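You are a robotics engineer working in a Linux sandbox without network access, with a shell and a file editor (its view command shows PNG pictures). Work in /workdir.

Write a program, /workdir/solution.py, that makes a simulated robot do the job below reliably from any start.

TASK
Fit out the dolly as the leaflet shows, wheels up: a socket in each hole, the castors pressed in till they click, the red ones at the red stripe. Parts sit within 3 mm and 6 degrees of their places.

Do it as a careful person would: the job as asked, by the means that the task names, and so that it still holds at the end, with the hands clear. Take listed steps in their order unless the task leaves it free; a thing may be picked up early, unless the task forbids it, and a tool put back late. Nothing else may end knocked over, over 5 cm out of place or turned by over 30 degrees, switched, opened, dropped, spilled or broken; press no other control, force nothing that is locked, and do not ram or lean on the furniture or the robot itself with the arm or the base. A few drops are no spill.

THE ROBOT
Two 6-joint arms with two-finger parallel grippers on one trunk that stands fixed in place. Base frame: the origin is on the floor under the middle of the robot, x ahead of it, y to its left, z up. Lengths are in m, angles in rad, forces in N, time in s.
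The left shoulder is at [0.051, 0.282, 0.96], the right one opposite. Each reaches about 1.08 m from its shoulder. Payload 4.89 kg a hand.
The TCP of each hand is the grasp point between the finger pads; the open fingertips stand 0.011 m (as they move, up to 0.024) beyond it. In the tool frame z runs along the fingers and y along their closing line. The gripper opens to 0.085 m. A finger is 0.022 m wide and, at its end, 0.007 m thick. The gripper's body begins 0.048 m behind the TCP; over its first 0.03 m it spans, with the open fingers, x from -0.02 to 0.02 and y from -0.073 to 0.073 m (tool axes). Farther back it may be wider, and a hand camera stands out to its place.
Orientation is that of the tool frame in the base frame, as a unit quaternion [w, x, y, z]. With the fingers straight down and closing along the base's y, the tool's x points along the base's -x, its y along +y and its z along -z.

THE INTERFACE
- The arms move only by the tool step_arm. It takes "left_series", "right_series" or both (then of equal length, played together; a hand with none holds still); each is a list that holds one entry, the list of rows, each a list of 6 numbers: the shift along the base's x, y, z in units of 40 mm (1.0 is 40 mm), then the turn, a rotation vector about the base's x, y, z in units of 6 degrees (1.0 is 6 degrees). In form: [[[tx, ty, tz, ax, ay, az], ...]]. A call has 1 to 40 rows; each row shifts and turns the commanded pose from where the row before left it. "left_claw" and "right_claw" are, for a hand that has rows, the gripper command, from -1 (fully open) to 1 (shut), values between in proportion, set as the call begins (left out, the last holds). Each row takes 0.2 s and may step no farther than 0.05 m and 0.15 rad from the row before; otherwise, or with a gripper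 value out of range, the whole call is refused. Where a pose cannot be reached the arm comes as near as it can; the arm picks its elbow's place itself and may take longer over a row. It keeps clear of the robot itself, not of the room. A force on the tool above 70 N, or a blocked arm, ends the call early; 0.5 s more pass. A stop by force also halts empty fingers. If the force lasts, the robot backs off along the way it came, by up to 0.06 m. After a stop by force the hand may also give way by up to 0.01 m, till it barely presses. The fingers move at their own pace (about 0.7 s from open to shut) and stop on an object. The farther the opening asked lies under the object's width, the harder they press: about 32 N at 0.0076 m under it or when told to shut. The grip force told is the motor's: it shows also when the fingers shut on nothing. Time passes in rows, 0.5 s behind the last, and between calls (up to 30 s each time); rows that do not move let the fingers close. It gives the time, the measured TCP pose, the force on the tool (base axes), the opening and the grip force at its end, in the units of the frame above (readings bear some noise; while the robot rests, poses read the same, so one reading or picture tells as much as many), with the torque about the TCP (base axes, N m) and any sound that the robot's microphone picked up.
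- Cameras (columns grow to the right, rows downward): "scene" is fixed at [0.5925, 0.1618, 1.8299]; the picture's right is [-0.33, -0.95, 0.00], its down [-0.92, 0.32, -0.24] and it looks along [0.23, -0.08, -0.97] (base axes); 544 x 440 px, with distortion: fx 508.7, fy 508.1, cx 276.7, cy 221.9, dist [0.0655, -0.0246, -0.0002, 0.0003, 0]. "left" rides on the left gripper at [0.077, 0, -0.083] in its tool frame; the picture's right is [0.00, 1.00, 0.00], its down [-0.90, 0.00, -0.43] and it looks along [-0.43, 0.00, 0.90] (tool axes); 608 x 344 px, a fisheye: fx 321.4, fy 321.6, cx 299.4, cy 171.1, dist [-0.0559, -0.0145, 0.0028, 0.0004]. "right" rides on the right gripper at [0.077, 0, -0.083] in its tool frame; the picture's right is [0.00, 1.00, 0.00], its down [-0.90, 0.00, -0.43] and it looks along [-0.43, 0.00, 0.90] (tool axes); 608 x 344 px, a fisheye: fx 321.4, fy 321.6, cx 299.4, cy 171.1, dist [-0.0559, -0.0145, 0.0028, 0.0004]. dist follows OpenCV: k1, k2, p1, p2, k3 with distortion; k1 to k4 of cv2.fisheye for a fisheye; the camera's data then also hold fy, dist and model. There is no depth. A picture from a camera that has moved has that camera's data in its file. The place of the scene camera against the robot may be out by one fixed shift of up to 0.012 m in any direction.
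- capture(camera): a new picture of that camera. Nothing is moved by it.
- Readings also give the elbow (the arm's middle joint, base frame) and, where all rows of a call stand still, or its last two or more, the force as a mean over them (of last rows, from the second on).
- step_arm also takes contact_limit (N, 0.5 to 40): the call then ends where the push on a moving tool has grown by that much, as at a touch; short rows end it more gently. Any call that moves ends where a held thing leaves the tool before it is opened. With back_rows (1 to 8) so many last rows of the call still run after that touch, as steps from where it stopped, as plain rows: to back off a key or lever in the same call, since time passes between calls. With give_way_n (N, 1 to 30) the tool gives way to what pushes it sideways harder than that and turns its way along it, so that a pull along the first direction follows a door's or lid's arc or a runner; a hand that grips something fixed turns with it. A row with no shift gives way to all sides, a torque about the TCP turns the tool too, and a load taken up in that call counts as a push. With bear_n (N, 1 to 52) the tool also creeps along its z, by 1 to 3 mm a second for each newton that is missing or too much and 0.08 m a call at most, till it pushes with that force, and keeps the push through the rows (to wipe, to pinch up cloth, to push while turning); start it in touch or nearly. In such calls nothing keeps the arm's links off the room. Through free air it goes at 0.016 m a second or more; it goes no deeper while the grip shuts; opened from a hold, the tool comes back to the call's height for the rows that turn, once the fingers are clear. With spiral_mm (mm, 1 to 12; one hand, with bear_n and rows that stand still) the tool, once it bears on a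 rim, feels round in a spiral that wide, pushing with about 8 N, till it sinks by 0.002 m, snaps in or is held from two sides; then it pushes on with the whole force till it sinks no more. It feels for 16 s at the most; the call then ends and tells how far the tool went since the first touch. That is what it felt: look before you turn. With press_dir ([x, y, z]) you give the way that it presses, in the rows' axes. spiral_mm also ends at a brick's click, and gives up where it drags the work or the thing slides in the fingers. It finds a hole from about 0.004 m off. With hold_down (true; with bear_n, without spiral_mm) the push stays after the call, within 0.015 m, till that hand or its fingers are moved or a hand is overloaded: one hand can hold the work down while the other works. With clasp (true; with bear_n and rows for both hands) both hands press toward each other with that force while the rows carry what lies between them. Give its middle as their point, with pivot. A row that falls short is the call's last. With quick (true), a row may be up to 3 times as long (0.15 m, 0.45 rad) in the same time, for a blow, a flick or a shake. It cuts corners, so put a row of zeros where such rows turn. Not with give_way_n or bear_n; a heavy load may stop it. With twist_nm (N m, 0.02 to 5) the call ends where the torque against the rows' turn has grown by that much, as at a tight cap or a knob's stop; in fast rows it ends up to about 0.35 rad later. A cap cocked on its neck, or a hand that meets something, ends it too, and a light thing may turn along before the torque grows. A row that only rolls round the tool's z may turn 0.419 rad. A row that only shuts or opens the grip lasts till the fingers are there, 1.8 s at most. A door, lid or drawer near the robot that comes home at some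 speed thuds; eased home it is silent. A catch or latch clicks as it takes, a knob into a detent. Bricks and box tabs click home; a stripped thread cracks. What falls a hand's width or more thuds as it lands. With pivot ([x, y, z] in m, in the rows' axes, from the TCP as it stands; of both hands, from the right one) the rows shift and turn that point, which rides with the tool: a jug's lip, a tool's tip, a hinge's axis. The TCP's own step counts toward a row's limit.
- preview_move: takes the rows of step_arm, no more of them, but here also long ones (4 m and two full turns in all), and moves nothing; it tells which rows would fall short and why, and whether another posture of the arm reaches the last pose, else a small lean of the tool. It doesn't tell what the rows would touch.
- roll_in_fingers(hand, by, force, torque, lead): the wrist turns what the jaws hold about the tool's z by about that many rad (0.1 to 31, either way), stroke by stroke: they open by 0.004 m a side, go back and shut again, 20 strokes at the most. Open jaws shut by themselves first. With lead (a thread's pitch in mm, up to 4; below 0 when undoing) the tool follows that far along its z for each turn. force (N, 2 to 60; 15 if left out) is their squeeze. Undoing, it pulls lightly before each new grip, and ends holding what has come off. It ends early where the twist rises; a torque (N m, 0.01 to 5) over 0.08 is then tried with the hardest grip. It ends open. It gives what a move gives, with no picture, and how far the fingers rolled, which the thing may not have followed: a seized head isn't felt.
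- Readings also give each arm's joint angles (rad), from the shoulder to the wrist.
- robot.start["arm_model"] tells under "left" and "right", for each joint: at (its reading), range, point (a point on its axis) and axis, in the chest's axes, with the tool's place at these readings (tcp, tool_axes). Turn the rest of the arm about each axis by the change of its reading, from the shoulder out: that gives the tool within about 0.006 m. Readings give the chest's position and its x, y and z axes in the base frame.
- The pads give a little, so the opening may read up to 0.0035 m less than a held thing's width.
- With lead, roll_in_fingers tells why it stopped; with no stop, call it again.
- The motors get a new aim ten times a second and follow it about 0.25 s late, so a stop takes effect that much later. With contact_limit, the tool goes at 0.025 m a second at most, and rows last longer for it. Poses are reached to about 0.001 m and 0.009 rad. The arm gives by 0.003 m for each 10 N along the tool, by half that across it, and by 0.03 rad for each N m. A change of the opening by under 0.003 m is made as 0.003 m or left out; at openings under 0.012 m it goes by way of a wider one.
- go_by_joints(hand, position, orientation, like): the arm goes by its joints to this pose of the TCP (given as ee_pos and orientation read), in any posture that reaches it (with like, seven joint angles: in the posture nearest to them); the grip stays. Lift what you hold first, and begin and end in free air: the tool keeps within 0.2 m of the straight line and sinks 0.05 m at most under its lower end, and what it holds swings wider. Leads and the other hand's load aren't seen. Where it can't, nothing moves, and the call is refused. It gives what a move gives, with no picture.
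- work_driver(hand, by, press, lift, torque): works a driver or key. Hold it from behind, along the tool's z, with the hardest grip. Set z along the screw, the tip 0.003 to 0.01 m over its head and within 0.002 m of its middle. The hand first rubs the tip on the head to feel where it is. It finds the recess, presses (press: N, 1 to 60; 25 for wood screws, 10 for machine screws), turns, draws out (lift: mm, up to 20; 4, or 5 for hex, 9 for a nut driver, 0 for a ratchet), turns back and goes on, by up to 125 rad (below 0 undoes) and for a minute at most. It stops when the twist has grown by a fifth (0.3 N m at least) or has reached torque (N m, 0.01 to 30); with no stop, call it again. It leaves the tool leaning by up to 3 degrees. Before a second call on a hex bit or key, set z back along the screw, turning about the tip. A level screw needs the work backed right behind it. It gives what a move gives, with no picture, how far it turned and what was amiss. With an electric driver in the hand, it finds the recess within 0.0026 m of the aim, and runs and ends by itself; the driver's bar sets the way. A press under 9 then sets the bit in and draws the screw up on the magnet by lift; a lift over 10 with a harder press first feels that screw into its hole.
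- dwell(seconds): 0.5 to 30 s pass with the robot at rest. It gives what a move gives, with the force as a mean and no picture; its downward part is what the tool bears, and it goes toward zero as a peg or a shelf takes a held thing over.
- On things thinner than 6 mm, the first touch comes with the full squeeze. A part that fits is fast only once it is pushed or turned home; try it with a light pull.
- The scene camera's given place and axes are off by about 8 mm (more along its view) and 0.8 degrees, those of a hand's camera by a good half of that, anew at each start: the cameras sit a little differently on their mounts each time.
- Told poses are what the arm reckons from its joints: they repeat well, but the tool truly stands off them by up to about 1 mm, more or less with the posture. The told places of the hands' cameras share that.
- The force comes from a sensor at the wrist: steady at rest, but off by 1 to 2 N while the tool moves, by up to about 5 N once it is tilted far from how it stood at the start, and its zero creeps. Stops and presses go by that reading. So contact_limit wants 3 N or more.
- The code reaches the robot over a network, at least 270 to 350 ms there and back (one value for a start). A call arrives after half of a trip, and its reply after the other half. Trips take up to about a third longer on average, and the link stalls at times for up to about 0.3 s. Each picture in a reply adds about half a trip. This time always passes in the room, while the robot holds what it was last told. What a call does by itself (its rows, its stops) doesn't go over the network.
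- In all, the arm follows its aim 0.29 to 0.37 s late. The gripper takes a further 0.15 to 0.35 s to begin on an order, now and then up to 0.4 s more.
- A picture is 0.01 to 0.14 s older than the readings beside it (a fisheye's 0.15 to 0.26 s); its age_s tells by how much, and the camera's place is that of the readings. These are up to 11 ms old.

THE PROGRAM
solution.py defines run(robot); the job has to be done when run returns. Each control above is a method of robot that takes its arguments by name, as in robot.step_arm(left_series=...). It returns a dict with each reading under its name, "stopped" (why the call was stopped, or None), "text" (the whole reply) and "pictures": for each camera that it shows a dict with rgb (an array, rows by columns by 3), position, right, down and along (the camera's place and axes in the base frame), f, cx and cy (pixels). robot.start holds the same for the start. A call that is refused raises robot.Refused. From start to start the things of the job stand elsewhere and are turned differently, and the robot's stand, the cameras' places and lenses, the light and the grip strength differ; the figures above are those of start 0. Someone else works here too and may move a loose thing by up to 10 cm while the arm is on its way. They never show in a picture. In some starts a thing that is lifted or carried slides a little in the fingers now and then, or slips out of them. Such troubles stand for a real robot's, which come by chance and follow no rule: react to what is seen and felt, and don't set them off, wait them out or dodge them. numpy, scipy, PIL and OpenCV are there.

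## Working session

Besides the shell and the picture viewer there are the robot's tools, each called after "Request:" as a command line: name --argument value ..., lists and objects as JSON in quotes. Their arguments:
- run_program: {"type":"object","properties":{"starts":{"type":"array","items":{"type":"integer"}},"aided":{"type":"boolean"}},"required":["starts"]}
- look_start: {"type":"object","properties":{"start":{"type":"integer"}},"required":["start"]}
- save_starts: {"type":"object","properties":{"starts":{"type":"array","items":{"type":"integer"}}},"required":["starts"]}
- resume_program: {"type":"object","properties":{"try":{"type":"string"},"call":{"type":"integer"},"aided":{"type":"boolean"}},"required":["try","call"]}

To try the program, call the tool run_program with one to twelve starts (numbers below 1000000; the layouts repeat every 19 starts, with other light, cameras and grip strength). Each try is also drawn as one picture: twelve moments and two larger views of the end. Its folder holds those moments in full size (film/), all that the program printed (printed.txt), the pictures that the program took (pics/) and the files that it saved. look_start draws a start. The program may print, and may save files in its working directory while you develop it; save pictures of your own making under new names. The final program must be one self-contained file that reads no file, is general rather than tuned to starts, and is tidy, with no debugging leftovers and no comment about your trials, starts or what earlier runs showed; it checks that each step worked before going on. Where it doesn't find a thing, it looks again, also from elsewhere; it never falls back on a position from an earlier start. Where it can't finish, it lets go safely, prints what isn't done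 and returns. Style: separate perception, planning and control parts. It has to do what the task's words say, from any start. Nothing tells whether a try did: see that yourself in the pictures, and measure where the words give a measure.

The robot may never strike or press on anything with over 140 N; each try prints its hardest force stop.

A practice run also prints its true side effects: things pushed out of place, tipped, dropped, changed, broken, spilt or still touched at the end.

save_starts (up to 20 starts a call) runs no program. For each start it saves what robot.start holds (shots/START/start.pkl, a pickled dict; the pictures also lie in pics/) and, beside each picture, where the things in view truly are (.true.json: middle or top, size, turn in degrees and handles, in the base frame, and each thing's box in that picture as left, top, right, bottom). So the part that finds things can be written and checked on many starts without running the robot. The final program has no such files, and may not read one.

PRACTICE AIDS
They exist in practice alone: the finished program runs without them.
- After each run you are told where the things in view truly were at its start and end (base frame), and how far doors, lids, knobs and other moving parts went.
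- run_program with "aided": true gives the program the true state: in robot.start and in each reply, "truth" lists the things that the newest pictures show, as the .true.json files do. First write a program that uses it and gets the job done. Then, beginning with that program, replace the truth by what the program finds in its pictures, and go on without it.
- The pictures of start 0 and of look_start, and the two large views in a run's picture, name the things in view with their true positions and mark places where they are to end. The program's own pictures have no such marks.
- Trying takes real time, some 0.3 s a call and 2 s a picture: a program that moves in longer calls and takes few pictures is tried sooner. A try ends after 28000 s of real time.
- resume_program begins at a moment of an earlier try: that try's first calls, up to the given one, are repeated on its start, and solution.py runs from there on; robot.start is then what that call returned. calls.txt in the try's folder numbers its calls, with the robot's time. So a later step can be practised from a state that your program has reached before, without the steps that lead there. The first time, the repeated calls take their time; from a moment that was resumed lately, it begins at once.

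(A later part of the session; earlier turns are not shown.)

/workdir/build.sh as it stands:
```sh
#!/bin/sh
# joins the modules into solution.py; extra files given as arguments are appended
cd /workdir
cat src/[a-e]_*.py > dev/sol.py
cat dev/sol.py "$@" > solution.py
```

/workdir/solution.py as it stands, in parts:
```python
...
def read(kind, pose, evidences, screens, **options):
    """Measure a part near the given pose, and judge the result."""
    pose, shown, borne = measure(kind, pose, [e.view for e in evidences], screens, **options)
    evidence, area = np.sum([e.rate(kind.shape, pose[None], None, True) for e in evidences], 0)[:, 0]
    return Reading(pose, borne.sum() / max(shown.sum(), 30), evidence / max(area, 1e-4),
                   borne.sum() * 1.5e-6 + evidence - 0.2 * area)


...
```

```bash
cd /workdir && cat src/e_job.py; cat dev/hook.py dev/hook_drop.py dev/lg.sh
```

```text
# =====================================================================================
# The job
# =====================================================================================

class Setback(Exception):
    """A move did not go as planned. The job frees the hand, looks again and goes on."""


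class Impasse(Exception):
    """With what is known of the bench, there is no next move."""


# Views as (how far out on the arm's own side, how far ahead, distance, lean, roll).
SURVEY = [(0.3, -0.02, 0.32, 0, 0), (0.3, 0, 0.31, 0, 90), (0.27, 0, 0.3, 20, 155),
          (0.28, 0, 0.31, 0, -90), (0.08, 0, 0.3, 15, 0)]
WIDER_SURVEY = [(0.45, -0.1, 0.3, 0, 45), (0.45, 0.08, 0.3, 15, -45), (0.4, 0, 0.33, 10, 135),
                (0.25, 0.13, 0.3, 20, 60), (0.15, 0.1, 0.3, 20, -60), (0.15, -0.12, 0.3, 0, 120)]
INSPECTION = [(0.1, 0, 0.27, 5, 0), (0.1, 0, 0.27, 15, 90), (0.08, 0, 0.27, 15, -110)]


@dataclass(eq=False)
class Step:
    """One part to be fitted: a kind, and which of that kind's places."""
    kind: Kind
    index: int
    clicked: bool = False


class Job:
    MOST_MOVES, MOST_IMPASSES = 70, 3

    def __init__(self, robot):
        self.robot = robot
        self.arms = [Arm(robot, side) for side in ("left", "right")]
        self.scene = None
        self.steps = [Step(kind, index) for kind in KINDS for index in range(kind.count)]
        self.shunned = []  # poses of the tool at which a grasp has failed
        self.trouble_spot = None

    def do(self):
        self.find_everything()
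        inspected, impasses = False, 0
        for _ in range(self.MOST_MOVES):
            self.heed_pops()
            step = next((step for step in self.steps if not self.is_done(step)), None)
            if step is None and inspected:
                return
            inspected = step is None
            try:
                self.inspect() if step is None else self.advance(step)
            except Setback as setback:
                print(f"Looking again: {setback}.")
                self.free_hand()
                self.look_again()
            except Impasse as impasse:
                impasses += 1
                if impasses > self.MOST_IMPASSES:
                    raise
                print(f"Searching the whole bench: {impasse}.")
                self.search_afresh()
        raise Impasse("too many attempts have failed")

    def finish(self):
        """Leave the hands empty and clear, and tell what is not done."""
        if self.scene is not None:
            self.free_hand()
            self.rest()
        for step in self.steps:
            if self.scene is None or not self.is_done(step):
                print(f"Not done: {step.kind.name} {step.index + 1} of {step.kind.count}.")

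    # What is done

    def place_of(self, step):
        return self.scene.places(step.kind)[step.index]

    def part_at(self, kind, place):
        """The part of that kind that stands in the hole of a place, if any."""
        return next((part for part in self.scene.parts if part.kind is kind
                     and Station(kind, place, in_hole=True).shares_hole_with(part.pose)), None)

    def is_done(self, step):
        place = self.place_of(step)
        part = self.part_at(step.kind, place)
        if part is None or length(part.pose[:3, 3] - place[:3, 3]) > 0.0025:
            return False
        if step.kind is SOCKET:
            return tilt(part.pose[:3, 2]) < 5 * DEGREE
        return step.clicked and length(turn_between(part.pose, place)) < 4 * DEGREE

    def heed_pops(self):
        """A pop tells that a castor near the hand has come out of its click."""
        for place, step in product([place for arm in self.arms for place in arm.heard("pop")], self.steps):
            step.clicked &= bool(length(self.place_of(step)[:3, 3] - place) > 0.12)

    # Moving about

    def room(self, without=None):
        return Room(self.scene.board, [part for part in self.scene.parts if part is not without])

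    def use(self, arm):
        """Only one arm is over the bench at a time."""
        if arm is not self.arm:
            self.rest()
            self.arm = arm

    def arms_in_turn(self):
        return sorted(self.arms, key=lambda arm: arm is not self.arm)

    def rest(self):
        if not self.travel(resting_pose(self.arm.chain)):
            self.arm.feel_to(shift(0.08 * Z) @ self.arm.pose)
            self.travel(resting_pose(self.arm.chain))

    def path_to(self, goal, opening=None):
        arm = self.arm
        return find_path(arm.chain, self.room(), arm.pose, goal, max(arm.opening, opening or 0), arm.load)

    def travel(self, goal, opening=None):
        """Take a free way to a pose; the opening, if given, is set before. True on arrival."""
        arm = self.arm
        if opening is None and arm.is_at(goal):
            return True
        path = self.path_to(goal, opening)
        if path is None:
            return False
        if arm.load is None:
            return arm.follow(path, opening=opening) and arm.is_at(goal)
        path = low_path(arm.chain, self.room(), path, arm.opening, arm.load)
        return arm.follow(path, stride=0.02, swing=0.1) and arm.is_at(goal)

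    # Looking

    def look(self):
        """A view from where the hand is, which also tells how the arm's readings are off there."""
        view = self.scene.register(self.arm.view(), self.arm.load)
        self.arm.drift = view.told @ inverse(view.tool)
        return view

    def visit(self, arm, wishes):
        """Bring the arm's camera to each of the wished views that it can reach."""
        self.use(arm)
        for aside, ahead, *wish in wishes:
            target = spot(self.scene.board, np.array([-aside * arm.chain.sign, ahead, 0.01]))
            if any(self.travel(pose) for pose in viewpoints(arm.chain, self.room(), target, *wish)[:5]):
                if arm.opening < WIDE_OPEN - 0.005:
                    arm.grip(WIDE_OPEN)
                yield arm

    def find_everything(self):
        """Find the board from afar, measure it and the cameras from near by, and find the parts."""
        views = [View(Camera(picture), picture) for picture in self.robot.start["pictures"].values()]
        for nod in (0.3, 0.45, 0.6):
            for arm in self.arms:
                arm.go(resting_pose(arm.chain))
            board, agreement = find_board(views)
            if agreement > 0.15:
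                self.scene = Scene(board, board)
                views = [arm.view() for each in self.arms for arm in self.visit(each, SURVEY)]
                board = find_board(views, near=board)[0]
                board, deck = calibrate(views, board, find_deck(views, board))
                if all(view.camera.clarity > 0.45 for view in views):
                    self.scene = Scene(board, deck)
                    self.scene.update(views)
                    return self.search(views, [WIDER_SURVEY])
                self.rest()
            self.scene, views = None, self.views_from_afar(nod)
        raise Impasse("the deck was not found")

    def views_from_afar(self, nod):
        """The fixed camera's view, and those of the raised hands, nodding toward the bench."""
        for arm in self.arms:
            arm.camera.mount = CAMERA_MOUNT
            arm.go(shift(0.06 * Z) @ resting_pose(arm.chain) @ turn(Y, -nod))
        picture = self.robot.capture(camera="scene")["pictures"]["scene"]
        return [View(Camera(picture), picture)] + [arm.view() for arm in self.arms]

    def search(self, views, surveys):
        """Go on looking, with either arm, until all the parts are found."""
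        for wishes, arm in product(surveys, self.arms_in_turn()):
            if len(self.scene.parts) < len(self.steps):
                views += [self.look() for _ in self.visit(arm, wishes)]
                self.scene.update(views)

    def look_again(self):
        """Look round the spot where things went wrong, and farther if a part is still missing."""
        x, y, _ = spot(inverse(self.scene.board), self.trouble_spot)
        wishes = [(-x * self.arm.chain.sign, y, 0.28, lean, roll)
                  for lean, roll in ((0, 0), (10, 100), (10, -100))]
        views = [self.look() for _ in self.visit(self.arm, wishes)]
        self.scene.update(views)
        self.search(views, [SURVEY, WIDER_SURVEY])

    def search_afresh(self):
        """Forget what is known of the loose parts, and find them anew."""
        views = [self.look() for arm in self.arms_in_turn() for _ in self.visit(arm, SURVEY + WIDER_SURVEY)]
        self.scene.parts = [part for part in self.scene.parts if part not in self.loose_parts()]
        self.shunned.clear()
        self.scene.update(views)

    def inspect(self):
        views = [self.look() for arm in self.arms_in_turn() for _ in self.visit(arm, INSPECTION)]
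        self.scene.update(views)
        self.search(views, [SURVEY, WIDER_SURVEY])

    # Choosing the next move

    def loose_parts(self):
        fitted = [self.part_at(step.kind, self.place_of(step)) for step in self.steps if self.is_done(step)]
        return [part for part in self.scene.parts if part not in fitted]

    def route(self, part, goals, stops):
        return Route([arm.chain for arm in self.arms], self.room(part), part, goals, stops, self.shunned)

    def resting_places(self, part):
        """Where a part may be put down on its way."""
        room, holes = self.room(part), moved(self.scene.board, CASTOR_RACK_HOLES)
        return standing_stations(part.kind, room, holes) + list(lying_stations(part, room))

    def choose_route(self, step):
        """The best way to get on with a step, or else to make room for it."""
        kind, place = step.kind, self.place_of(step)
        standing, loose = self.part_at(kind, place), self.loose_parts()
        wanted = [standing] if standing else [part for part in loose if part.kind is kind]
        parts = [part for part in wanted
                 if not any(other is not part and hinders(other, kind, place) for other in loose)]
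        awkward = [part for part in loose if part not in parts or stands_on_edge(part)]
        route = (self.route_to_place(place, parts, roundabout=False)
                 or self.route_to_place(place, parts, roundabout=True)
                 or self.route_to_clear([place[:3, 3]] + [part.centre for part in wanted], awkward))
        if route is None:
            trouble = "cannot be brought to its place" if wanted else "is not to be seen"
            raise Impasse(f"a {kind.name} {trouble}")
        return route

    def route_to_place(self, place, parts, roundabout):
        """A way for one of the parts: an easy one by its own hole alone, or any by other stops too."""
        routes = []
        for part in parts:
            is_socket = part.kind is SOCKET
            goal = Station(part.kind, place, in_hole=True, drop=0.011 * is_socket, pressed=not is_socket)
            stops = standing_stations(part.kind, self.room(part), [place[:3, 3]])
            routes.append(self.route(part, [goal], stops + (self.resting_places(part) if roundabout else [])))
        return min((route for route in routes if route.cost < (np.inf if roundabout else 4)), default=None,
                   key=lambda route: route.cost + 5 * length(route.part.centre - place[:3, 3]))

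    def route_to_clear(self, spots, parts):
        """A way to move off one of the parts that lies near one of the spots, if there is any."""
        for place, part in sorted(product(spots, parts), key=lambda pair: length(pair[0] - pair[1].centre)):
            if length(part.centre - place) < 0.1:
                goals = [station for station in self.resting_places(part)
                         if all(length(station.pose[:3, 3] - other) > 0.115 for other in spots)]
                route = self.route(part, goals, []) if goals else None
                if route is not None and np.isfinite(route.cost):
                    return route
        return None

    # Handling a part

    def advance(self, step):
        """Bring a part one move nearer to the step's place."""
        step.clicked = False
        route = self.choose_route(step)
        self.use(self.arms[route.arm])
        self.arm.heard("snap")
        self.take(route)
        station = self.swivel(route) if route.in_socket else None
        if station is None:
            self.lift(route)
            station = self.deliver(route)
        if station.pressed:
            seated = self.arm.drift @ station.pose @ inverse(self.arm.load.pose)
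            step.clicked = self.arm.press_to_click(seated[2, 3])
        self.leave(station)

    def take(self, route):
        arm, part = self.arm, route.part
        self.trouble_spot = part.centre
        room, grasp = self.room(part), route.grasp
        opening = best_opening(room, part.pose @ grasp, route.width)
        self.shunned.append(part.pose @ grasp)
        if not self.travel(part.pose @ grasp @ shift(-BACK_OFF * Z), opening):
            raise Setback(f"the hand did not get to the {part.kind.name}")
        tool = part.pose @ grasp
        if not self.scene.confirm(part, self.look()):
            self.scene.parts.remove(part)
            raise Setback(f"the {part.kind.name} is not where it was")
        tool = arm.drift @ same_grasp(part, tool, grasp)
        if not (arm.feel_to(tool @ shift(-0.04 * Z)) and arm.feel_to(tool, stride=0.004)):
            raise Setback(f"the fingers met something on their way round the {part.kind.name}")
        arm.grip(0)
        if abs(arm.opening - route.width) > 0.004:
            arm.grip(opening)
            raise Setback(f"the fingers did not shut on the {part.kind.name} as they should")
        self.shunned.pop()
        self.scene.parts.remove(part)
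        arm.load = Part(part.kind, inverse(arm.pose) @ arm.drift @ part.pose)

    def check_load(self, route):
        """Make sure that the part is still held and, where the grasp lets it show, measure how."""
        arm = self.arm
        self.trouble_spot = arm.pose[:3, 3]
        arm.grip(0)
        if not arm.holds:
            raise Setback(f"the {arm.load.kind.name} has left the fingers")
        if route.exact:
            pose = self.scene.find_held(arm.load, self.look())
            if pose is None:
                raise Setback(f"it does not show how the {arm.load.kind.name} is held")
            arm.load.pose = pose

    def lift(self, route):
        top = shift(LIFT * Z) @ self.arm.pose
        for _ in range(3):
            free = self.arm.feel_to(top, 12)
            self.check_load(route)
            if free:
                return
        raise Setback(f"the {self.arm.load.kind.name} does not come free")

    def swivel(self, route):
        """Turn a castor that stands in its socket toward its final direction, if the arm can.

        Gives the station that it has been turned to, or None.
        """
        arm, goal, room = self.arm, route.goals[0], self.room()
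        axis_point = spot(arm.drift, goal.pose[:3, 3])

        def way_to(station):
            wanted = arm.drift @ station.pose @ inverse(arm.load.pose)
            return swivel_path(arm.chain, room, arm.pose, wanted, axis_point, arm.opening)

        options = route.destinations(arm.chain, room, arm.load)
        stations = [station for cost, station, _ in options if goal.shares_hole_with(station.pose)
                    and (station is goal or cost < options[0][0] + 0.8)]
        station = next((station for station in stations if way_to(station) is not None), None)
        for _ in range(3):
            path = None if station is None else way_to(station)
            if path is None:
                return None
            arm.follow(path, stride=0.01, swing=0.1)
            self.check_load(route)
            if abs(turn_between(arm.pose @ arm.load.pose, arm.drift @ station.pose)[2]) < 2 * DEGREE:
                return station
        raise Setback("the castor does not turn as it should")

    def hover_over_station(self, route):
        """Carry the part to just above the best station for it.

        Gives the station and the pose in which the part is to be let go there.
        """
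        arm, kind = self.arm, self.arm.load.kind
        for _ in range(4):
            options = route.destinations(arm.chain, self.room(), arm.load)[:6]
            station, tool = next(((station, tool) for _, station, tool in options
                                  if self.path_to(station.hover @ tool) is not None), (None, None))
            if station is None:
                break
            pose = tool @ arm.load.pose
            arrived = self.travel(station.hover @ tool)
            self.check_load(route)
            if arrived and kind.discord(tool @ arm.load.pose, pose) < 0.004:
                return station, pose
        raise Setback(f"the {kind.name} cannot be put in as it is held")

    def deliver(self, route):
        """Carry the part to a station, and lower it there."""
        arm, kind = self.arm, self.arm.load.kind
        for _ in range(3):
            station, pose = self.hover_over_station(route)
            tool = arm.drift @ pose @ inverse(arm.load.pose)
            arm.feel_to(shift(-0.006 * Z) @ station.hover @ tool)
            if not station.in_hole:
                arm.feel_to(shift(-0.003 * Z) @ tool, 4, 0.0025)
                return station
            seated = tool[2, 3] + station.pose[2, 3] - pose[2, 3]
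            if arm.lower_into(tool[2, 3], inside=seated + (0.0125 if kind is SOCKET else 0.007)):
                return station
            arm.feel_to(shift(((station.hover @ tool)[2, 3] - arm.height) * Z) @ arm.pose, 12)
            self.check_load(route)
        raise Setback(f"the {kind.name} does not go into its hole")

    def let_go(self):
        """Open the fingers just enough, and draw them back."""
        arm = self.arm
        true_pose = inverse(arm.drift) @ arm.pose
        arm.grip(best_opening(self.room(), true_pose, arm.opening))
        arm.load = None
        arm.feel_to(arm.pose @ shift(-BACK_OFF * Z), 10)

    def leave(self, station):
        """Let go of the part at a station, and see that it stays there."""
        arm = self.arm
        pose = inverse(arm.drift) @ arm.pose @ arm.load.pose
        if station.in_hole:
            pose = frame(turn(Z, np.arctan2(pose[1, 0], pose[0, 0]))[:3, :3], station.pose[:3, 3])
        part = Part(arm.load.kind, pose)
        self.trouble_spot = part.centre
        self.let_go()
        self.scene.parts.append(part)
        if not station.in_hole:
            self.look_again()
        elif not self.scene.confirm(part, self.look()):
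            self.scene.parts.remove(part)
            raise Setback(f"the {part.kind.name} does not show where it was left")

    def free_hand(self):
        """Put down whatever the hand still holds, as gently as may be, and draw back."""
        arm = self.arm
        if arm.holds:
            room = self.room()
            for ground in free_spots(room):
                below = moved(arm.pose @ arm.load.pose, arm.load.kind.shape.skin)
                hover = shift(ground + 0.04 * Z - [*below.mean(0)[:2], below[:, 2].min()]) @ arm.pose
                if self.travel(hover):
                    break
            arm.feel_to(shift(-0.15 * Z) @ arm.pose, 4, 0.004)
            self.trouble_spot = arm.pose[:3, 3]
            self.let_go()
        elif arm.height < self.scene.board[2, 3] + 0.11:
            arm.feel_to(arm.pose @ shift(-0.05 * Z), 10)
        arm.load = None


def run(robot):
    job = Job(robot)
    try:
        job.do()
    except (Impasse, robot.Refused) as reason:
        print(f"Stopping: {reason}.")
    job.finish()


# ---- practice only
import pickle, time
class Logged:
    def __init__(self, robot):
        self.robot, self.start, self.shots, self.calls, self.t = robot, robot.start, [], 0, 0
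    def capture(self, **kw):
        self.calls += 1
        r = self.robot.capture(**kw); self.last_truth = r.get('truth'); return r
    def step_arm(self, **kw):
        self.calls += 1
        r = self.robot.step_arm(**kw); self.t = r['t']
        h = 'left' if 'left_series' in kw else 'right'
        if r['stopped'] or 'heard' in r['text']:
            print('    #%d' % self.calls, h[0], np.round(r[h + '_ee_pos'], 4), 'F', r[h + '_contact_force'], 'w', r[h + '_grip_width'], str(r['stopped'])[:70], [l for l in r['text'].splitlines() if l.startswith('heard')])
        return r
MID = {SOCKET: np.array([0, 0, -0.006]), GREY_CASTOR: np.array([0.011, 0, 0.0195]), RED_CASTOR: np.array([0.017, 0, 0.0195])}
NAMES = {SOCKET: 'castor socket', GREY_CASTOR: 'grey castor', RED_CASTOR: 'red braked castor'}
def versus(robot, kind, pose):
    T = [t for t in (robot.last_truth or []) if t['name'] == NAMES[kind]]
    if not T: return ''
    c = spot(pose, MID[kind]); t = min(T, key=lambda t: length(c - t['centre']))
    yaw = np.degrees(np.arctan2(pose[1, 0], pose[0, 0]))
    return 'err %s yaw %.0f tilt %.0f/%.0f' % (np.round((c - t['centre']) * 1000, 1), 0 if kind is SOCKET else (yaw - t['yaw'] + 180) % 360 - 180, tilt(pose[:3, 2]) / DEGREE, t['tilt'])
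def _wrap():
    take, held, confirm, leave, lower = Job.take, Scene.find_held, Scene.confirm, Job.leave, Arm.lower_into
    def take2(self, route):
        p = route.part
        print('#%d t%.0f take %s %s %s cost %.1f w%.0f lean %.0f' % (self.robot.calls, self.robot.t, p.kind.name, np.round(spot(inverse(self.scene.board), p.centre) * 1000), self.arm.side, route.cost, route.width * 1000, tilt(-(p.pose @ route.grasp)[:3, 2]) / DEGREE))
        take(self, route)
    def held2(self, load, view):
        before = load.pose; r = held(self, load, view)
        ROBOT.shots.append(dict(tag='held', call=ROBOT.calls, rgb=view.rgb, side=[a.side for a in JOB.arms if a.camera is view.camera][0], tool=view.tool, mm=view.millimetres, kind=load.kind.name, before=view.tool @ before, after=None if r is None else view.tool @ r, truth=ROBOT.last_truth, parts=[(p.kind.name, p.pose) for p in self.parts]))
        if r is not None:
            _, shown, borne = measure(load.kind, view.tool @ r, [view], [], HELD_SPREAD, reaches=(2,))
            print('    held %.1f %.2f' % (load.kind.discord(r, before) * 1000, borne.sum() / (shown.sum() + 15)))
        if r is not None and ROBOT.last_truth: print('        ', versus(ROBOT, load.kind, view.tool @ r), '| before', versus(ROBOT, load.kind, view.tool @ before))
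        return r
    def confirm2(self, part, view):
        before = part.pose; r = confirm(self, part, view)
        ROBOT.shots.append(dict(tag='confirm', call=ROBOT.calls, rgb=view.rgb, side=[a.side for a in JOB.arms if a.camera is view.camera][0], tool=view.tool, mm=view.millimetres, kind=part.kind.name, before=before, after=part.pose if r else None, truth=ROBOT.last_truth, parts=[(p.kind.name, p.pose) for p in self.parts if p is not part]))
        if ROBOT.last_truth: print('        ', versus(ROBOT, part.kind, part.pose), 'reg', np.round((view.tool - view.told)[:3, 3] * 1000, 1))
        return r
    def leave2(self, station):
        print('    leave', 'pressed' if station.pressed else 'hole' if station.in_hole else 'lying', np.round(spot(inverse(self.scene.board), station.pose[:3, 3]) * 1000), 'lean %.0f' % (tilt(-self.arm.pose[:3, 2]) / DEGREE), 'F', self.arm.force)
        leave(self, station)
    def lower2(self, floor, inside):
        p, c = self.pose, ROBOT.calls; r = lower(self, floor, inside); print('    lowered', r, 'calls %d left %.1f' % (ROBOT.calls - c, (self.height - floor) * 1000), np.round((self.pose - p)[:2, 3] * 1000, 1)); return r
    still, read_spot = Scene.is_still_there, Scene.read_spot
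    def still2(self, part, views, spread):
        pose, shown, borne = measure(part.kind, part.pose, views, self.screens(without=part), spread, reaches=(6, 3, 2))
        print('    still', part.kind.name, '%.1f %.2f' % (part.kind.discord(pose, part.pose) * 1000, borne.sum() / (shown.sum() + 5)))
        return still(self, part, views, spread)
    def read2(self, kind, place, evidences):
        r = read_spot(self, kind, place, evidences)
        print('   ', kind.name, np.round(spot(inverse(self.board), place), 3), '%.2f %.2f' % (r.edges, r.colours), 'rests' * bool(self.could_rest(kind, r.pose)))
        return r
    bare = Scene.read_bare_spot
    def bare2(self, kind, place, evidences):
        r = bare(self, kind, place, evidences)
        print('    bare', kind.name, np.round(spot(inverse(self.board), place), 3), '%.2f %.2f' % (r.edges, r.colours), 'rests' * bool(self.could_rest(kind, r.pose)))
        return r
    Scene.is_still_there, Scene.read_spot, Scene.read_bare_spot = still2, read2, bare2
    Job.take, Scene.find_held, Scene.confirm, Job.leave, Arm.lower_into = take2, held2, confirm2, leave2, lower2
_wrap()
def run(robot):
    global ROBOT, JOB
    import io, contextlib, traceback
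    ROBOT = Logged(robot); JOB = job = Job(ROBOT); t0 = time.time(); out = io.StringIO()
    with contextlib.redirect_stdout(out):
        try:
            try: job.do()
            except Impasse as reason: print(f"Stopping: {reason}.")
            job.finish()
        except Exception: print(traceback.format_exc())
    open('log.txt', 'w').write(out.getvalue())
    lines = out.getvalue().splitlines()
    print('\n'.join(l[:110] for l in lines if l.startswith(('Looking', 'Searching', 'Stopping', 'Not done', 'Traceback')))[-700:])
    if job.scene: print('yaws', [round(turn_between(job.place_of(s), p.pose)[2] / DEGREE, 1) for s in job.steps[4:] for p in [job.part_at(s.kind, job.place_of(s))] if p is not None].__repr__().replace('np.float64', ''), end=' ')
    print('moves %d calls %d t %.0f real %.0f' % (sum(' take ' in l for l in lines), ROBOT.calls, ROBOT.t, time.time() - t0))
    if job.scene: pickle.dump(dict(shots=ROBOT.shots, board=job.scene.board, deck=job.scene.deck, cams={a.side: {k: v for k, v in vars(a.camera).items() if k != 'rays'} for a in job.arms}), open('shots.pkl', 'wb'))

# lets go of parts at random moments of the carry
_follow = Arm.follow
_R, _N = None, [0]
def _follow2(self, path, **kw):
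    global _R
    _R = _R or np.random.default_rng(int(self.camera.focal[0] * 1e4))
    if self.load is not None and self.holds and kw.get('stride') == 0.025 and _N[0] < 4 and _R.random() < 0.35 and len(path) > 20:
        k = int(_R.integers(5, len(path) - 3)); _N[0] += 1
        _follow(self, path[:k], **kw)
        print('DROP', self.load.kind.name, np.round(spot(inverse(JOB.scene.board), self.pose[:3, 3]) * 1000))
        kw['opening'] = min(self.opening + 0.02, WIDE_OPEN)
        _follow(self, path[k:k + 3], **kw)
        self.opening = 0.0
        return False
    return _follow(self, path, **kw)
Arm.follow = _follow2
#!/bin/sh
# compact log: lg.sh RUN [from-call] [lines]
sed -e 's/stopped in row [0-9]* ([a-z]* hand): //; s/the force on the tool changed by as *m*u*c*h*/touch/; s/ castor//; s/  */ /g; s/ | before err/ |/; s/ yaw / y/g; s/ tilt / t/g; s/ \[\]$//' /workdir/runs/$1*/log.txt | awk -v f=${2:-0} '{ if (match($0,/^#[0-9]+/)) c=substr($0,2,RLENGTH-1)+0; if (c>=f) print }' | head -${3:-1000} | cut -c1-130
```

```bash
cd /workdir && sed -i "s/kw.get('stride') == 0.025/kw.get('stride') == 0.02/" dev/hook_drop.py && ./build.sh dev/hook.py && python -c "import ast;ast.parse(open('solution.py').read())" && ls runs | tail -5
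```

```text
026_start147
026_start148
026_start149
026_start150
026_start151
```

Request:
run_program --starts '[150,240,241,242,243,244,245,246,247,248,249,250]'

```text
start 150: the program ran to its end; ended at 809 s after 294 calls; force stops 0; side effects: none; picture: runs/027_start150/film.png
truly, at the start (base frame, m): castor socket middle [0.845, 0.365, 0.767], turned -90.0 degrees; castor socket middle [0.745, 0.331, 0.767], turned 33.0 degrees; castor socket middle [0.814, -0.098, 0.767], turned -172.0 degrees; castor socket middle [0.714, -0.078, 0.767], turned 83.0 degrees; grey castor middle [0.845, 0.449, 0.801], turned -90.0 degrees; grey castor middle [0.699, 0.432, 0.768], turned 20.0 degrees; red braked castor middle [0.907, -0.18, 0.767], turned 98.0 degrees; red braked castor middle [0.726, -0.217, 0.767], turned 80.0 degrees
truly, at the end (base frame, m): castor socket middle [0.87, 0.258, 0.774], turned 171.0 degrees; castor socket middle [0.738, 0.258, 0.774], turned 45.0 degrees; castor socket middle [0.87, 0.042, 0.774], turned -164.0 degrees; castor socket middle [0.738, 0.042, 0.774], turned 166.0 degrees; grey castor middle [0.871, 0.247, 0.809], turned -90.0 degrees; grey castor middle [0.739, 0.247, 0.809], turned -90.0 degrees; red braked castor middle [0.739, 0.025, 0.809], turned -88.0 degrees; red braked castor middle [0.871, 0.025, 0.809], turned -89.0 degrees
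Looking again: the fingers did not shut on the socket as they should.
Looking again: the grey castor has left the fingers.
yaws [(0.7), (-1.1), (0.8), (1.5)] moves 14 calls 294 t 809 real 440

start 240: the program ran to its end; ended at 670 s after 245 calls; force stops 0; side effects: none; picture: runs/027_start240/film.png
truly, at the start (base frame, m): castor socket middle [0.845, 0.165, 0.767], turned -90.0 degrees; castor socket middle [0.663, 0.116, 0.767], turned -58.0 degrees; castor socket middle [0.936, -0.281, 0.767], turned -77.0 degrees; castor socket middle [0.738, -0.227, 0.767], turned 142.0 degrees; grey castor middle [0.845, 0.249, 0.801], turned -90.0 degrees; grey castor middle [0.736, 0.2, 0.771], turned -101.0 degrees; red braked castor middle [0.905, -0.353, 0.767], turned 135.0 degrees; red braked castor middle [0.805, -0.432, 0.767], turned 144.0 degrees; dolly deck middle [0.805, -0.05, 0.766], turned -90.0 degrees; green work board middle [0.805, -0.05, 0.761], turned -90.0 degrees
truly, at the end (base frame, m): castor socket middle [0.871, 0.058, 0.774], turned -21.0 degrees; castor socket middle [0.739, 0.058, 0.774], turned -163.0 degrees; castor socket middle [0.739, -0.158, 0.774], turned 107.0 degrees; castor socket middle [0.871, -0.158, 0.774], turned 110.0 degrees; grey castor middle [0.871, 0.047, 0.809], turned -90.0 degrees; grey castor middle [0.739, 0.047, 0.809], turned -90.0 degrees; red braked castor middle [0.74, -0.175, 0.809], turned -89.0 degrees; red braked castor middle [0.871, -0.175, 0.809], turned -90.0 degrees

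yaws [(0.4), (-0.7), (0.8), (1.3)] moves 11 calls 245 t 669 real 385

start 241: the program ran to its end; ended at 1101 s after 372 calls; force stops 0; side effects: none; picture: runs/027_start241/film.png
truly, at the start (base frame, m): castor socket middle [0.818, 0.233, 0.767], turned -142.0 degrees; castor socket middle [0.699, 0.232, 0.767], turned -54.0 degrees; castor socket middle [0.79, -0.212, 0.767], turned 5.0 degrees; castor socket middle [0.705, -0.215, 0.767], turned -95.0 degrees; grey castor middle [0.845, 0.349, 0.801], turned -90.0 degrees; grey castor middle [0.696, 0.409, 0.768], turned 139.0 degrees; red braked castor middle [0.894, -0.337, 0.767], turned 102.0 degrees; red braked castor middle [0.725, -0.349, 0.767], turned -129.0 degrees; dolly deck middle [0.805, 0.05, 0.766], turned -90.0 degrees; green work board middle [0.805, 0.05, 0.761], turned -90.0 degrees
truly, at the end (base frame, m): castor socket middle [0.871, 0.158, 0.774], turned 24.0 degrees; castor socket middle [0.739, 0.158, 0.774], turned 28.0 degrees; castor socket middle [0.87, -0.059, 0.774], turned 133.0 degrees; castor socket middle [0.739, -0.058, 0.774], turned -76.0 degrees; grey castor middle [0.871, 0.146, 0.809], turned -89.0 degrees; grey castor middle [0.739, 0.147, 0.809], turned -90.0 degrees; red braked castor middle [0.871, -0.076, 0.809], turned -90.0 degrees; red braked castor middle [0.739, -0.075, 0.809], turned -88.0 degrees
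Looking again: the grey castor has left the fingers.
Looking again: the red castor is not where it was.
Looking again: the red castor has left the fingers.
Looking again: the red castor has left the fingers.
yaws [(1.2), (-0.3), (-0.0), (1.9)] moves 18 calls 372 t 1100 real 577

start 242: the program ran to its end; ended at 730 s after 260 calls; force stops 0; side effects: none; picture: runs/027_start242/film.png
truly, at the start (base frame, m): castor socket middle [0.845, 0.265, 0.767], turned -90.0 degrees; castor socket middle [0.755, 0.265, 0.767], turned -90.0 degrees; castor socket middle [0.842, -0.124, 0.767], turned 179.0 degrees; castor socket middle [0.695, -0.188, 0.767], turned -167.0 degrees; grey castor middle [0.768, 0.305, 0.777], turned -141.0 degrees; grey castor middle [0.722, 0.405, 0.768], turned -90.0 degrees; red braked castor middle [0.929, -0.222, 0.767], turned -63.0 degrees; red braked castor middle [0.732, -0.331, 0.767], turned 141.0 degrees; dolly deck middle [0.805, 0.05, 0.766], turned -90.0 degrees; green work board middle [0.805, 0.05, 0.761], turned -90.0 degrees
truly, at the end (base frame, m): castor socket middle [0.871, 0.158, 0.774], turned -115.0 degrees; castor socket middle [0.739, 0.158, 0.774], turned 12.0 degrees; castor socket middle [0.871, -0.058, 0.774], turned 131.0 degrees; castor socket middle [0.739, -0.059, 0.774], turned 3.0 degrees; grey castor middle [0.739, 0.146, 0.809], turned -91.0 degrees; grey castor middle [0.871, 0.147, 0.809], turned -88.0 degrees; red braked castor middle [0.739, -0.076, 0.809], turned -90.0 degrees; red braked castor middle [0.871, -0.075, 0.809], turned -90.0 degrees

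yaws [(2.0), (-1.4), (-0.0), (0.2)] moves 11 calls 260 t 730 real 401

start 243: the program ran to its end; ended at 751 s after 270 calls; force stops 0; side effects: none; picture: runs/027_start243/film.png
truly, at the start (base frame, m): castor socket middle [0.865, 0.179, 0.767], turned 39.0 degrees; castor socket middle [0.717, 0.205, 0.767], turned 20.0 degrees; castor socket middle [0.95, -0.173, 0.767], turned -179.0 degrees; castor socket middle [0.763, -0.185, 0.763], turned -179.0 degrees; grey castor middle [0.895, 0.299, 0.801], turned -90.0 degrees; grey castor middle [0.816, 0.373, 0.768], turned 115.0 degrees; red braked castor middle [0.969, -0.273, 0.767], turned 2.0 degrees; red braked castor middle [0.764, -0.246, 0.778], turned 4.0 degrees; dolly deck middle [0.855, 0.0, 0.766], turned -90.0 degrees; green work board middle [0.855, 0.0, 0.761], turned -90.0 degrees
truly, at the end (base frame, m): castor socket middle [0.921, 0.108, 0.774], turned 117.0 degrees; castor socket middle [0.789, 0.107, 0.774], turned -70.0 degrees; castor socket middle [0.921, -0.109, 0.774], turned 151.0 degrees; castor socket middle [0.789, -0.108, 0.774], turned 94.0 degrees; grey castor middle [0.921, 0.096, 0.809], turned -90.0 degrees; grey castor middle [0.789, 0.096, 0.809], turned -89.0 degrees; red braked castor middle [0.789, -0.126, 0.809], turned -90.0 degrees; red braked castor middle [0.921, -0.126, 0.809], turned -90.0 degrees

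yaws [(0.3), (-0.4), (0.2), (0.1)] moves 12 calls 270 t 751 real 402

start 244: the program ran to its end; ended at 677 s after 240 calls; force stops 0; side effects: none; picture: runs/027_start244/film.png
truly, at the start (base frame, m): castor socket middle [0.825, 0.231, 0.767], turned 126.0 degrees; castor socket middle [0.675, 0.273, 0.767], turned 67.0 degrees; castor socket middle [0.873, -0.224, 0.767], turned -40.0 degrees; castor socket middle [0.681, -0.213, 0.767], turned -127.0 degrees; grey castor middle [0.845, 0.349, 0.801], turned -90.0 degrees; grey castor middle [0.667, 0.337, 0.768], turned 116.0 degrees; red braked castor middle [0.848, -0.283, 0.794], turned 56.0 degrees; red braked castor middle [0.75, -0.305, 0.767], turned 27.0 degrees; dolly deck middle [0.805, 0.05, 0.766], turned -90.0 degrees; green work board middle [0.805, 0.05, 0.761], turned -90.0 degrees
truly, at the end (base frame, m): castor socket middle [0.871, 0.157, 0.774], turned 39.0 degrees; castor socket middle [0.739, 0.157, 0.774], turned -92.0 degrees; castor socket middle [0.871, -0.058, 0.774], turned -76.0 degrees; castor socket middle [0.739, -0.058, 0.774], turned -61.0 degrees; grey castor middle [0.872, 0.146, 0.809], turned -89.0 degrees; grey castor middle [0.739, 0.146, 0.809], turned -90.0 degrees; red braked castor middle [0.871, -0.076, 0.809], turned -90.0 degrees; red braked castor middle [0.74, -0.076, 0.809], turned -89.0 degrees
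Looking again: the grey castor is not where it was.
yaws [(0.9), (-0.1), (-0.5), (0.7)] moves 11 calls 240 t 677 real 407

start 245: the program ran to its end; ended at 779 s after 284 calls; force stops 0; side effects: none; picture: runs/027_start245/film.png
truly, at the start (base frame, m): castor socket middle [0.845, 0.365, 0.767], turned -90.0 degrees; castor socket middle [0.745, 0.331, 0.767], turned 33.0 degrees; castor socket middle [0.814, -0.098, 0.767], turned -172.0 degrees; castor socket middle [0.714, -0.078, 0.767], turned 83.0 degrees; grey castor middle [0.845, 0.449, 0.801], turned -90.0 degrees; grey castor middle [0.699, 0.432, 0.768], turned 20.0 degrees; red braked castor middle [0.907, -0.18, 0.767], turned 98.0 degrees; red braked castor middle [0.726, -0.217, 0.767], turned 80.0 degrees
truly, at the end (base frame, m): castor socket middle [0.871, 0.257, 0.774], turned -103.0 degrees; castor socket middle [0.739, 0.257, 0.774], turned -105.0 degrees; castor socket middle [0.871, 0.041, 0.774], turned -168.0 degrees; castor socket middle [0.739, 0.041, 0.774], turned 92.0 degrees; grey castor middle [0.871, 0.246, 0.809], turned -89.0 degrees; grey castor middle [0.739, 0.246, 0.809], turned -89.0 degrees; red braked castor middle [0.739, 0.024, 0.809], turned -90.0 degrees; red braked castor middle [0.871, 0.024, 0.809], turned -90.0 degrees
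Looking again: the red castor has left the fingers.
Looking again: the red castor has left the fingers.
Looking again: the red castor has left the fingers.
yaws [(1.1), (0.1), (-0.1), (-0.1)] moves 14 calls 284 t 779 real 429

start 246: the program ran to its end; ended at 681 s after 257 calls; force stops 0; side effects: none; picture: runs/027_start246/film.png
truly, at the start (base frame, m): castor socket middle [0.845, 0.265, 0.767], turned -90.0 degrees; castor socket middle [0.662, 0.25, 0.767], turned 180.0 degrees; castor socket middle [0.897, -0.233, 0.767], turned 70.0 degrees; castor socket middle [0.76, -0.207, 0.767], turned 93.0 degrees; grey castor middle [0.845, 0.349, 0.801], turned -90.0 degrees; grey castor middle [0.696, 0.334, 0.768], turned 165.0 degrees; red braked castor middle [0.764, -0.313, 0.767], turned 144.0 degrees; red braked castor middle [0.677, -0.285, 0.767], turned 128.0 degrees; dolly deck middle [0.805, 0.05, 0.766], turned -90.0 degrees; green work board middle [0.805, 0.05, 0.761], turned -90.0 degrees
truly, at the end (base frame, m): castor socket middle [0.871, 0.158, 0.774], turned -15.0 degrees; castor socket middle [0.739, 0.158, 0.774], turned -137.0 degrees; castor socket middle [0.871, -0.058, 0.774], turned 75.0 degrees; castor socket middle [0.739, -0.058, 0.774], turned -173.0 degrees; grey castor middle [0.871, 0.147, 0.809], turned -90.0 degrees; grey castor middle [0.739, 0.147, 0.809], turned -90.0 degrees; red braked castor middle [0.871, -0.075, 0.809], turned -90.0 degrees; red braked castor middle [0.739, -0.075, 0.809], turned -90.0 degrees

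yaws [(0.4), (-1.0), (-0.4), (-0.3)] moves 11 calls 257 t 681 real 374

start 247: the program ran to its end; ended at 738 s after 266 calls; force stops 0; side effects: none; picture: runs/027_start247/film.png
truly, at the start (base frame, m): castor socket middle [0.895, 0.315, 0.767], turned -90.0 degrees; castor socket middle [0.748, 0.318, 0.767], turned -165.0 degrees; castor socket middle [0.851, -0.152, 0.767], turned 50.0 degrees; castor socket middle [0.762, -0.139, 0.767], turned 12.0 degrees; grey castor middle [0.895, 0.399, 0.801], turned -90.0 degrees; grey castor middle [0.834, 0.474, 0.768], turned -142.0 degrees; red braked castor middle [0.838, -0.28, 0.767], turned -49.0 degrees; red braked castor middle [0.76, -0.308, 0.767], turned -65.0 degrees
truly, at the end (base frame, m): castor socket middle [0.921, 0.207, 0.774], turned -146.0 degrees; castor socket middle [0.789, 0.208, 0.774], turned -19.0 degrees; castor socket middle [0.789, -0.008, 0.774], turned 33.0 degrees; castor socket middle [0.921, -0.009, 0.774], turned 136.0 degrees; grey castor middle [0.921, 0.196, 0.809], turned -90.0 degrees; grey castor middle [0.79, 0.196, 0.809], turned -89.0 degrees; red braked castor middle [0.789, -0.026, 0.809], turned -90.0 degrees; red braked castor middle [0.921, -0.026, 0.809], turned -91.0 degrees
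Looking again: the fingers did not shut on the socket as they should.
yaws [(0.7), (0.2), (-1.3), (-0.7)] moves 12 calls 266 t 738 real 402

start 248: the program ran to its end; ended at 802 s after 281 calls; force stops 0; side effects: none; picture: runs/027_start248/film.png
truly, at the start (base frame, m): castor socket middle [0.945, 0.165, 0.767], turned -90.0 degrees; castor socket middle [0.765, 0.133, 0.767], turned -10.0 degrees; castor socket middle [0.87, -0.31, 0.767], turned -26.0 degrees; castor socket middle [0.806, -0.264, 0.767], turned 113.0 degrees; grey castor middle [0.873, 0.321, 0.768], turned 84.0 degrees; grey castor middle [0.783, 0.262, 0.768], turned 131.0 degrees; red braked castor middle [0.937, -0.41, 0.767], turned 45.0 degrees; red braked castor middle [0.812, -0.45, 0.767], turned -178.0 degrees
truly, at the end (base frame, m): castor socket middle [0.971, 0.058, 0.774], turned -133.0 degrees; castor socket middle [0.971, -0.158, 0.774], turned 74.0 degrees; castor socket middle [0.839, -0.158, 0.774], turned -41.0 degrees; grey castor middle [0.839, 0.047, 0.809], turned -91.0 degrees; grey castor middle [0.971, 0.047, 0.809], turned -91.0 degrees; red braked castor middle [0.839, -0.175, 0.809], turned -90.0 degrees; red braked castor middle [0.972, -0.175, 0.809], turned -89.0 degrees

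yaws [(-1.0), (-1.5), (0.8), (-0.6)] moves 13 calls 281 t 801 real 421

start 249: the program ran to its end; ended at 672 s after 249 calls; force stops 0; side effects: none; picture: runs/027_start249/film.png
truly, at the start (base frame, m): castor socket middle [0.895, 0.265, 0.767], turned -90.0 degrees; castor socket middle [0.805, 0.265, 0.767], turned -90.0 degrees; castor socket middle [0.859, -0.213, 0.767], turned -82.0 degrees; castor socket middle [0.748, -0.24, 0.767], turned -150.0 degrees; grey castor middle [0.895, 0.349, 0.801], turned -90.0 degrees; grey castor middle [0.764, 0.411, 0.774], turned -145.0 degrees; red braked castor middle [0.951, -0.298, 0.767], turned -46.0 degrees; red braked castor middle [0.842, -0.337, 0.767], turned -95.0 degrees; dolly deck middle [0.855, 0.05, 0.766], turned -90.0 degrees; green work board middle [0.855, 0.05, 0.761], turned -90.0 degrees
truly, at the end (base frame, m): castor socket middle [0.92, 0.158, 0.774], turned -141.0 degrees; castor socket middle [0.788, 0.158, 0.774], turned -10.0 degrees; castor socket middle [0.92, -0.058, 0.774], turned -151.0 degrees; castor socket middle [0.788, -0.058, 0.774], turned -136.0 degrees; grey castor middle [0.921, 0.146, 0.809], turned -89.0 degrees; grey castor middle [0.789, 0.147, 0.809], turned -90.0 degrees; red braked castor middle [0.788, -0.075, 0.809], turned -90.0 degrees; red braked castor middle [0.92, -0.076, 0.809], turned -90.0 degrees
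Looking again: the grey castor is not where it was.
yaws [(0.9), (-0.1), (-0.1), (-0.7)] moves 12 calls 249 t 672 real 377

start 250: the program ran to its end; ended at 781 s after 281 calls; force stops 0; side effects: none; picture: runs/027_start250/film.png
truly, at the start (base frame, m): castor socket middle [0.845, 0.215, 0.767], turned -90.0 degrees; castor socket middle [0.716, 0.195, 0.767], turned 109.0 degrees; castor socket middle [0.836, -0.252, 0.767], turned 58.0 degrees; castor socket middle [0.701, -0.254, 0.767], turned -18.0 degrees; grey castor middle [0.845, 0.299, 0.801], turned -90.0 degrees; grey castor middle [0.765, 0.354, 0.768], turned -115.0 degrees; red braked castor middle [0.949, -0.31, 0.767], turned -34.0 degrees; red braked castor middle [0.789, -0.383, 0.767], turned -174.0 degrees; dolly deck middle [0.805, 0.0, 0.766], turned -90.0 degrees; green work board middle [0.805, 0.0, 0.761], turned -90.0 degrees
truly, at the end (base frame, m): castor socket middle [0.871, 0.108, 0.774], turned -179.0 degrees; castor socket middle [0.739, 0.108, 0.774], turned -103.0 degrees; castor socket middle [0.871, -0.108, 0.774], turned -158.0 degrees; castor socket middle [0.739, -0.108, 0.774], turned -148.0 degrees; grey castor middle [0.872, 0.097, 0.809], turned -90.0 degrees; grey castor middle [0.739, 0.097, 0.809], turned -91.0 degrees; red braked castor middle [0.871, -0.125, 0.809], turned -89.0 degrees; red braked castor middle [0.739, -0.125, 0.809], turned -90.0 degrees
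Looking again: the socket has left the fingers.
yaws [(0.2), (-1.4), (0.8), (0.1)] moves 13 calls 281 t 781 real 398
```

```bash
cd /workdir && for s in 150 247; do echo "== $s"; grep -n -B6 -A14 "did not shut" runs/027_start$s/log.txt | cut -c1-170; done; for d in runs/027_*; do echo $d snaps $(grep -c snap $d/log.txt) pops $(grep -c "pop" $d/log.txt) thud $(grep -c thud $d/log.txt); done; grep -h "heard" runs/027_*/log.txt | sed 's/.*\[\(.heard.*\)\]/\1/' | sort | uniq -c
```

```text
== 150
27-    #69 l [0.7391 0.2584 0.8049] F [0.8, 0.2, 0.4] w 0.0276 stopped in row 14 (left hand): the force on the tool changed by as muc []
28-    lowered True calls 1 left -0.4 [0.3 0.4]
29-    leave hole [-108.  -66.   28.] lean 0 F [0.8 0.2 0.4]
30-    still socket 0.4 0.78
31-#72 t207 take socket [228. -91.  26.] left cost 0.8 w28 lean 0
32-    still socket 0.3 0.68
33:Looking again: the fingers did not shut on the socket as they should.
34-    still red castor 1.3 0.72
35-    still red castor 0.6 0.70
36-    still socket 2.6 0.06
37-    still socket 0.5 0.87
38-    socket [ 0.308 -0.128  0.024] 0.75 0.64 rests
39-#87 t254 take socket [ 312. -130.   15.] right cost 1.7 w28 lean 41
40-    still socket 0.3 0.84
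41-    held 0.4 0.65
42-    held 0.1 0.58
43-    lowered True calls 1 left -1.7 [-0.3  1. ]
44-    leave hole [108. -66.  28.] lean 30 F [-0.2 -0.1 -0.6]
45-    still socket 0.4 0.79
46-#104 t301 take grey castor [-297.   40.   70.] left cost 0.0 w50 lean 15
47-    still grey castor 0.5 0.70
== 247
12-    held 0.1 0.67
13-    lowered True calls 1 left -1.5 [-0.3 -0.3]
14-    leave hole [-108.   66.   28.] lean 10 F [0.3 0.4 2. ]
15-    still socket 0.6 0.80
16-#41 t134 take socket [252.  -4.  26.] right cost 1.3 w28 lean 20
17-    still socket 0.3 0.78
18:Looking again: the fingers did not shut on the socket as they should.
19-    still red castor 0.3 0.66
20-    still red castor 0.9 0.62
21-    still socket 3.9 0.07
22-    still socket 0.6 0.78
23-    socket [0.268 0.024 0.04 ] 0.75 0.84 rests
24-#55 t173 take socket [239. -93.  26.] right cost 1.3 w28 lean 20
25-    still socket 0.4 0.75
26-    held 0.8 0.61
27-    held 0.9 0.57
28-    #68 r [ 0.9148 -0.0126  0.8169] F [-1.6, -0.2, 0.1] w 0.0272 stopped in row 10 (right hand): the force on the tool changed by as mu []
29-    lowered True calls 4 left -1.5 [0.5 0. ]
30-    leave hole [108.  66.  28.] lean 19 F [-1.7 -0.1  1.4]
31-    still socket 0.3 0.78
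32-#75 t227 take socket [-218. -107.   26.] left cost 0.8 w28 lean 0
runs/027_start150 snaps 4 pops 0 thud 0
runs/027_start240 snaps 4 pops 0 thud 0
runs/027_start241 snaps 4 pops 0 thud 0
runs/027_start242 snaps 4 pops 0 thud 0
runs/027_start243 snaps 4 pops 0 thud 0
runs/027_start244 snaps 4 pops 0 thud 0
runs/027_start245 snaps 4 pops 0 thud 0
runs/027_start246 snaps 4 pops 0 thud 0
runs/027_start247 snaps 4 pops 0 thud 0
runs/027_start248 snaps 4 pops 0 thud 0
runs/027_start249 snaps 4 pops 0 thud 0
runs/027_start250 snaps 4 pops 0 thud 0
     48 'heard: snap'
```

```bash
cd /workdir && grep -h "^    #" runs/027_*/log.txt | sed 's/.* w [0-9.]* //' | sed 's/row [0-9]*/row N/; s/(left hand)\|(right hand)//' | cut -c1-80 | sort | uniq -c | sort -rn | head -20
```

```text
     48 None ['heard: snap']
     47 stopped in row N : the force on the tool changed by as muc []
     36 stopped in row N : the force on the tool changed by as mu []
      4 stopped in row N : the held thing left the tool; the comma []
      3 stopped in row N : the held thing left the tool; the comm []
      2 stopped in row N : the held thing left the tool; the comman []
      1 stopped in row N : the force on the tool changed by as much []
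```

```bash
cd /workdir && grep -B3 "held thing left" runs/027_*/log.txt | grep -E "take|held thing" | cut -c1-150 | sed 's/runs.027_//; s/.log.txt//'; ./build.sh dev/hook.py dev/hook_drop.py
```

```text
start150-#104 t301 take grey castor [-297.   40.   70.] left cost 0.0 w50 lean 15
start150:    #110 l [0.8432 0.4465 0.8713] F [-2.2, -1.2, 8.5] w 0.0 stopped in row 9 (left hand): the held thing left the tool; the 
start150:    #112 l [0.8232 0.4467 0.9229] F [0.3, 0.4, -0.5] w 0.0 stopped in row 4 (left hand): the held thing left the tool; the c
start241-#118 t348 take grey castor [-376.  -97.   16.] left cost 1.9 w50 lean 17
start241:    #124 l [0.7106 0.4291 0.828 ] F [0.4, 0.4, -0.5] w 0.0299 stopped in row 11 (left hand): the held thing left the tool; t
start241-#182 t531 take red castor [ 358. -111.   16.] right cost 2.3 w50 lean 31
start241:    #191 r [ 0.743  -0.2196  0.847 ] F [0.3, 1.5, 0.5] w 0.0 stopped in row 10 (right hand): the held thing left the tool; t
start241-#225 t661 take red castor [ 12. -36.  43.] right cost 2.3 w50 lean 31
start241:    #234 r [ 0.8308 -0.0407  0.8669] F [-1.5, 5.5, -0.4] w 0.0 stopped in row 27 (right hand): the held thing left the tool;
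start245-#186 t502 take red castor [330. 122.  15.] right cost 6.0 w71 lean 14
start245:    #192 r [ 0.9155 -0.1855  0.8093] F [0.0, 0.7, -0.7] w 0.0508 stopped in row 8 (right hand): the held thing left the tool
start245-#201 t542 take red castor [328. 122.  15.] right cost 6.1 w71 lean 15
start245:    #209 r [ 0.8656 -0.0458  0.879 ] F [1.1, 0.7, -0.5] w 0.0244 stopped in row 10 (right hand): the held thing left the too
start245-#217 t588 take red castor [223.  87.  19.] right cost 9.4 w67 lean 13
start245:    #225 r [ 0.8814 -0.0524  0.865 ] F [0.3, -0.3, -0.5] w 0.0364 stopped in row 3 (right hand): the held thing left the too
start250-#75 t230 take socket [ 254. -104.   25.] right cost 0.8 w28 lean 0
start250:    #84 r [ 0.7031 -0.2462  0.8395] F [-0.9, -0.4, -0.6] w 0.0 stopped in row 4 (right hand): the held thing left the tool; 
```

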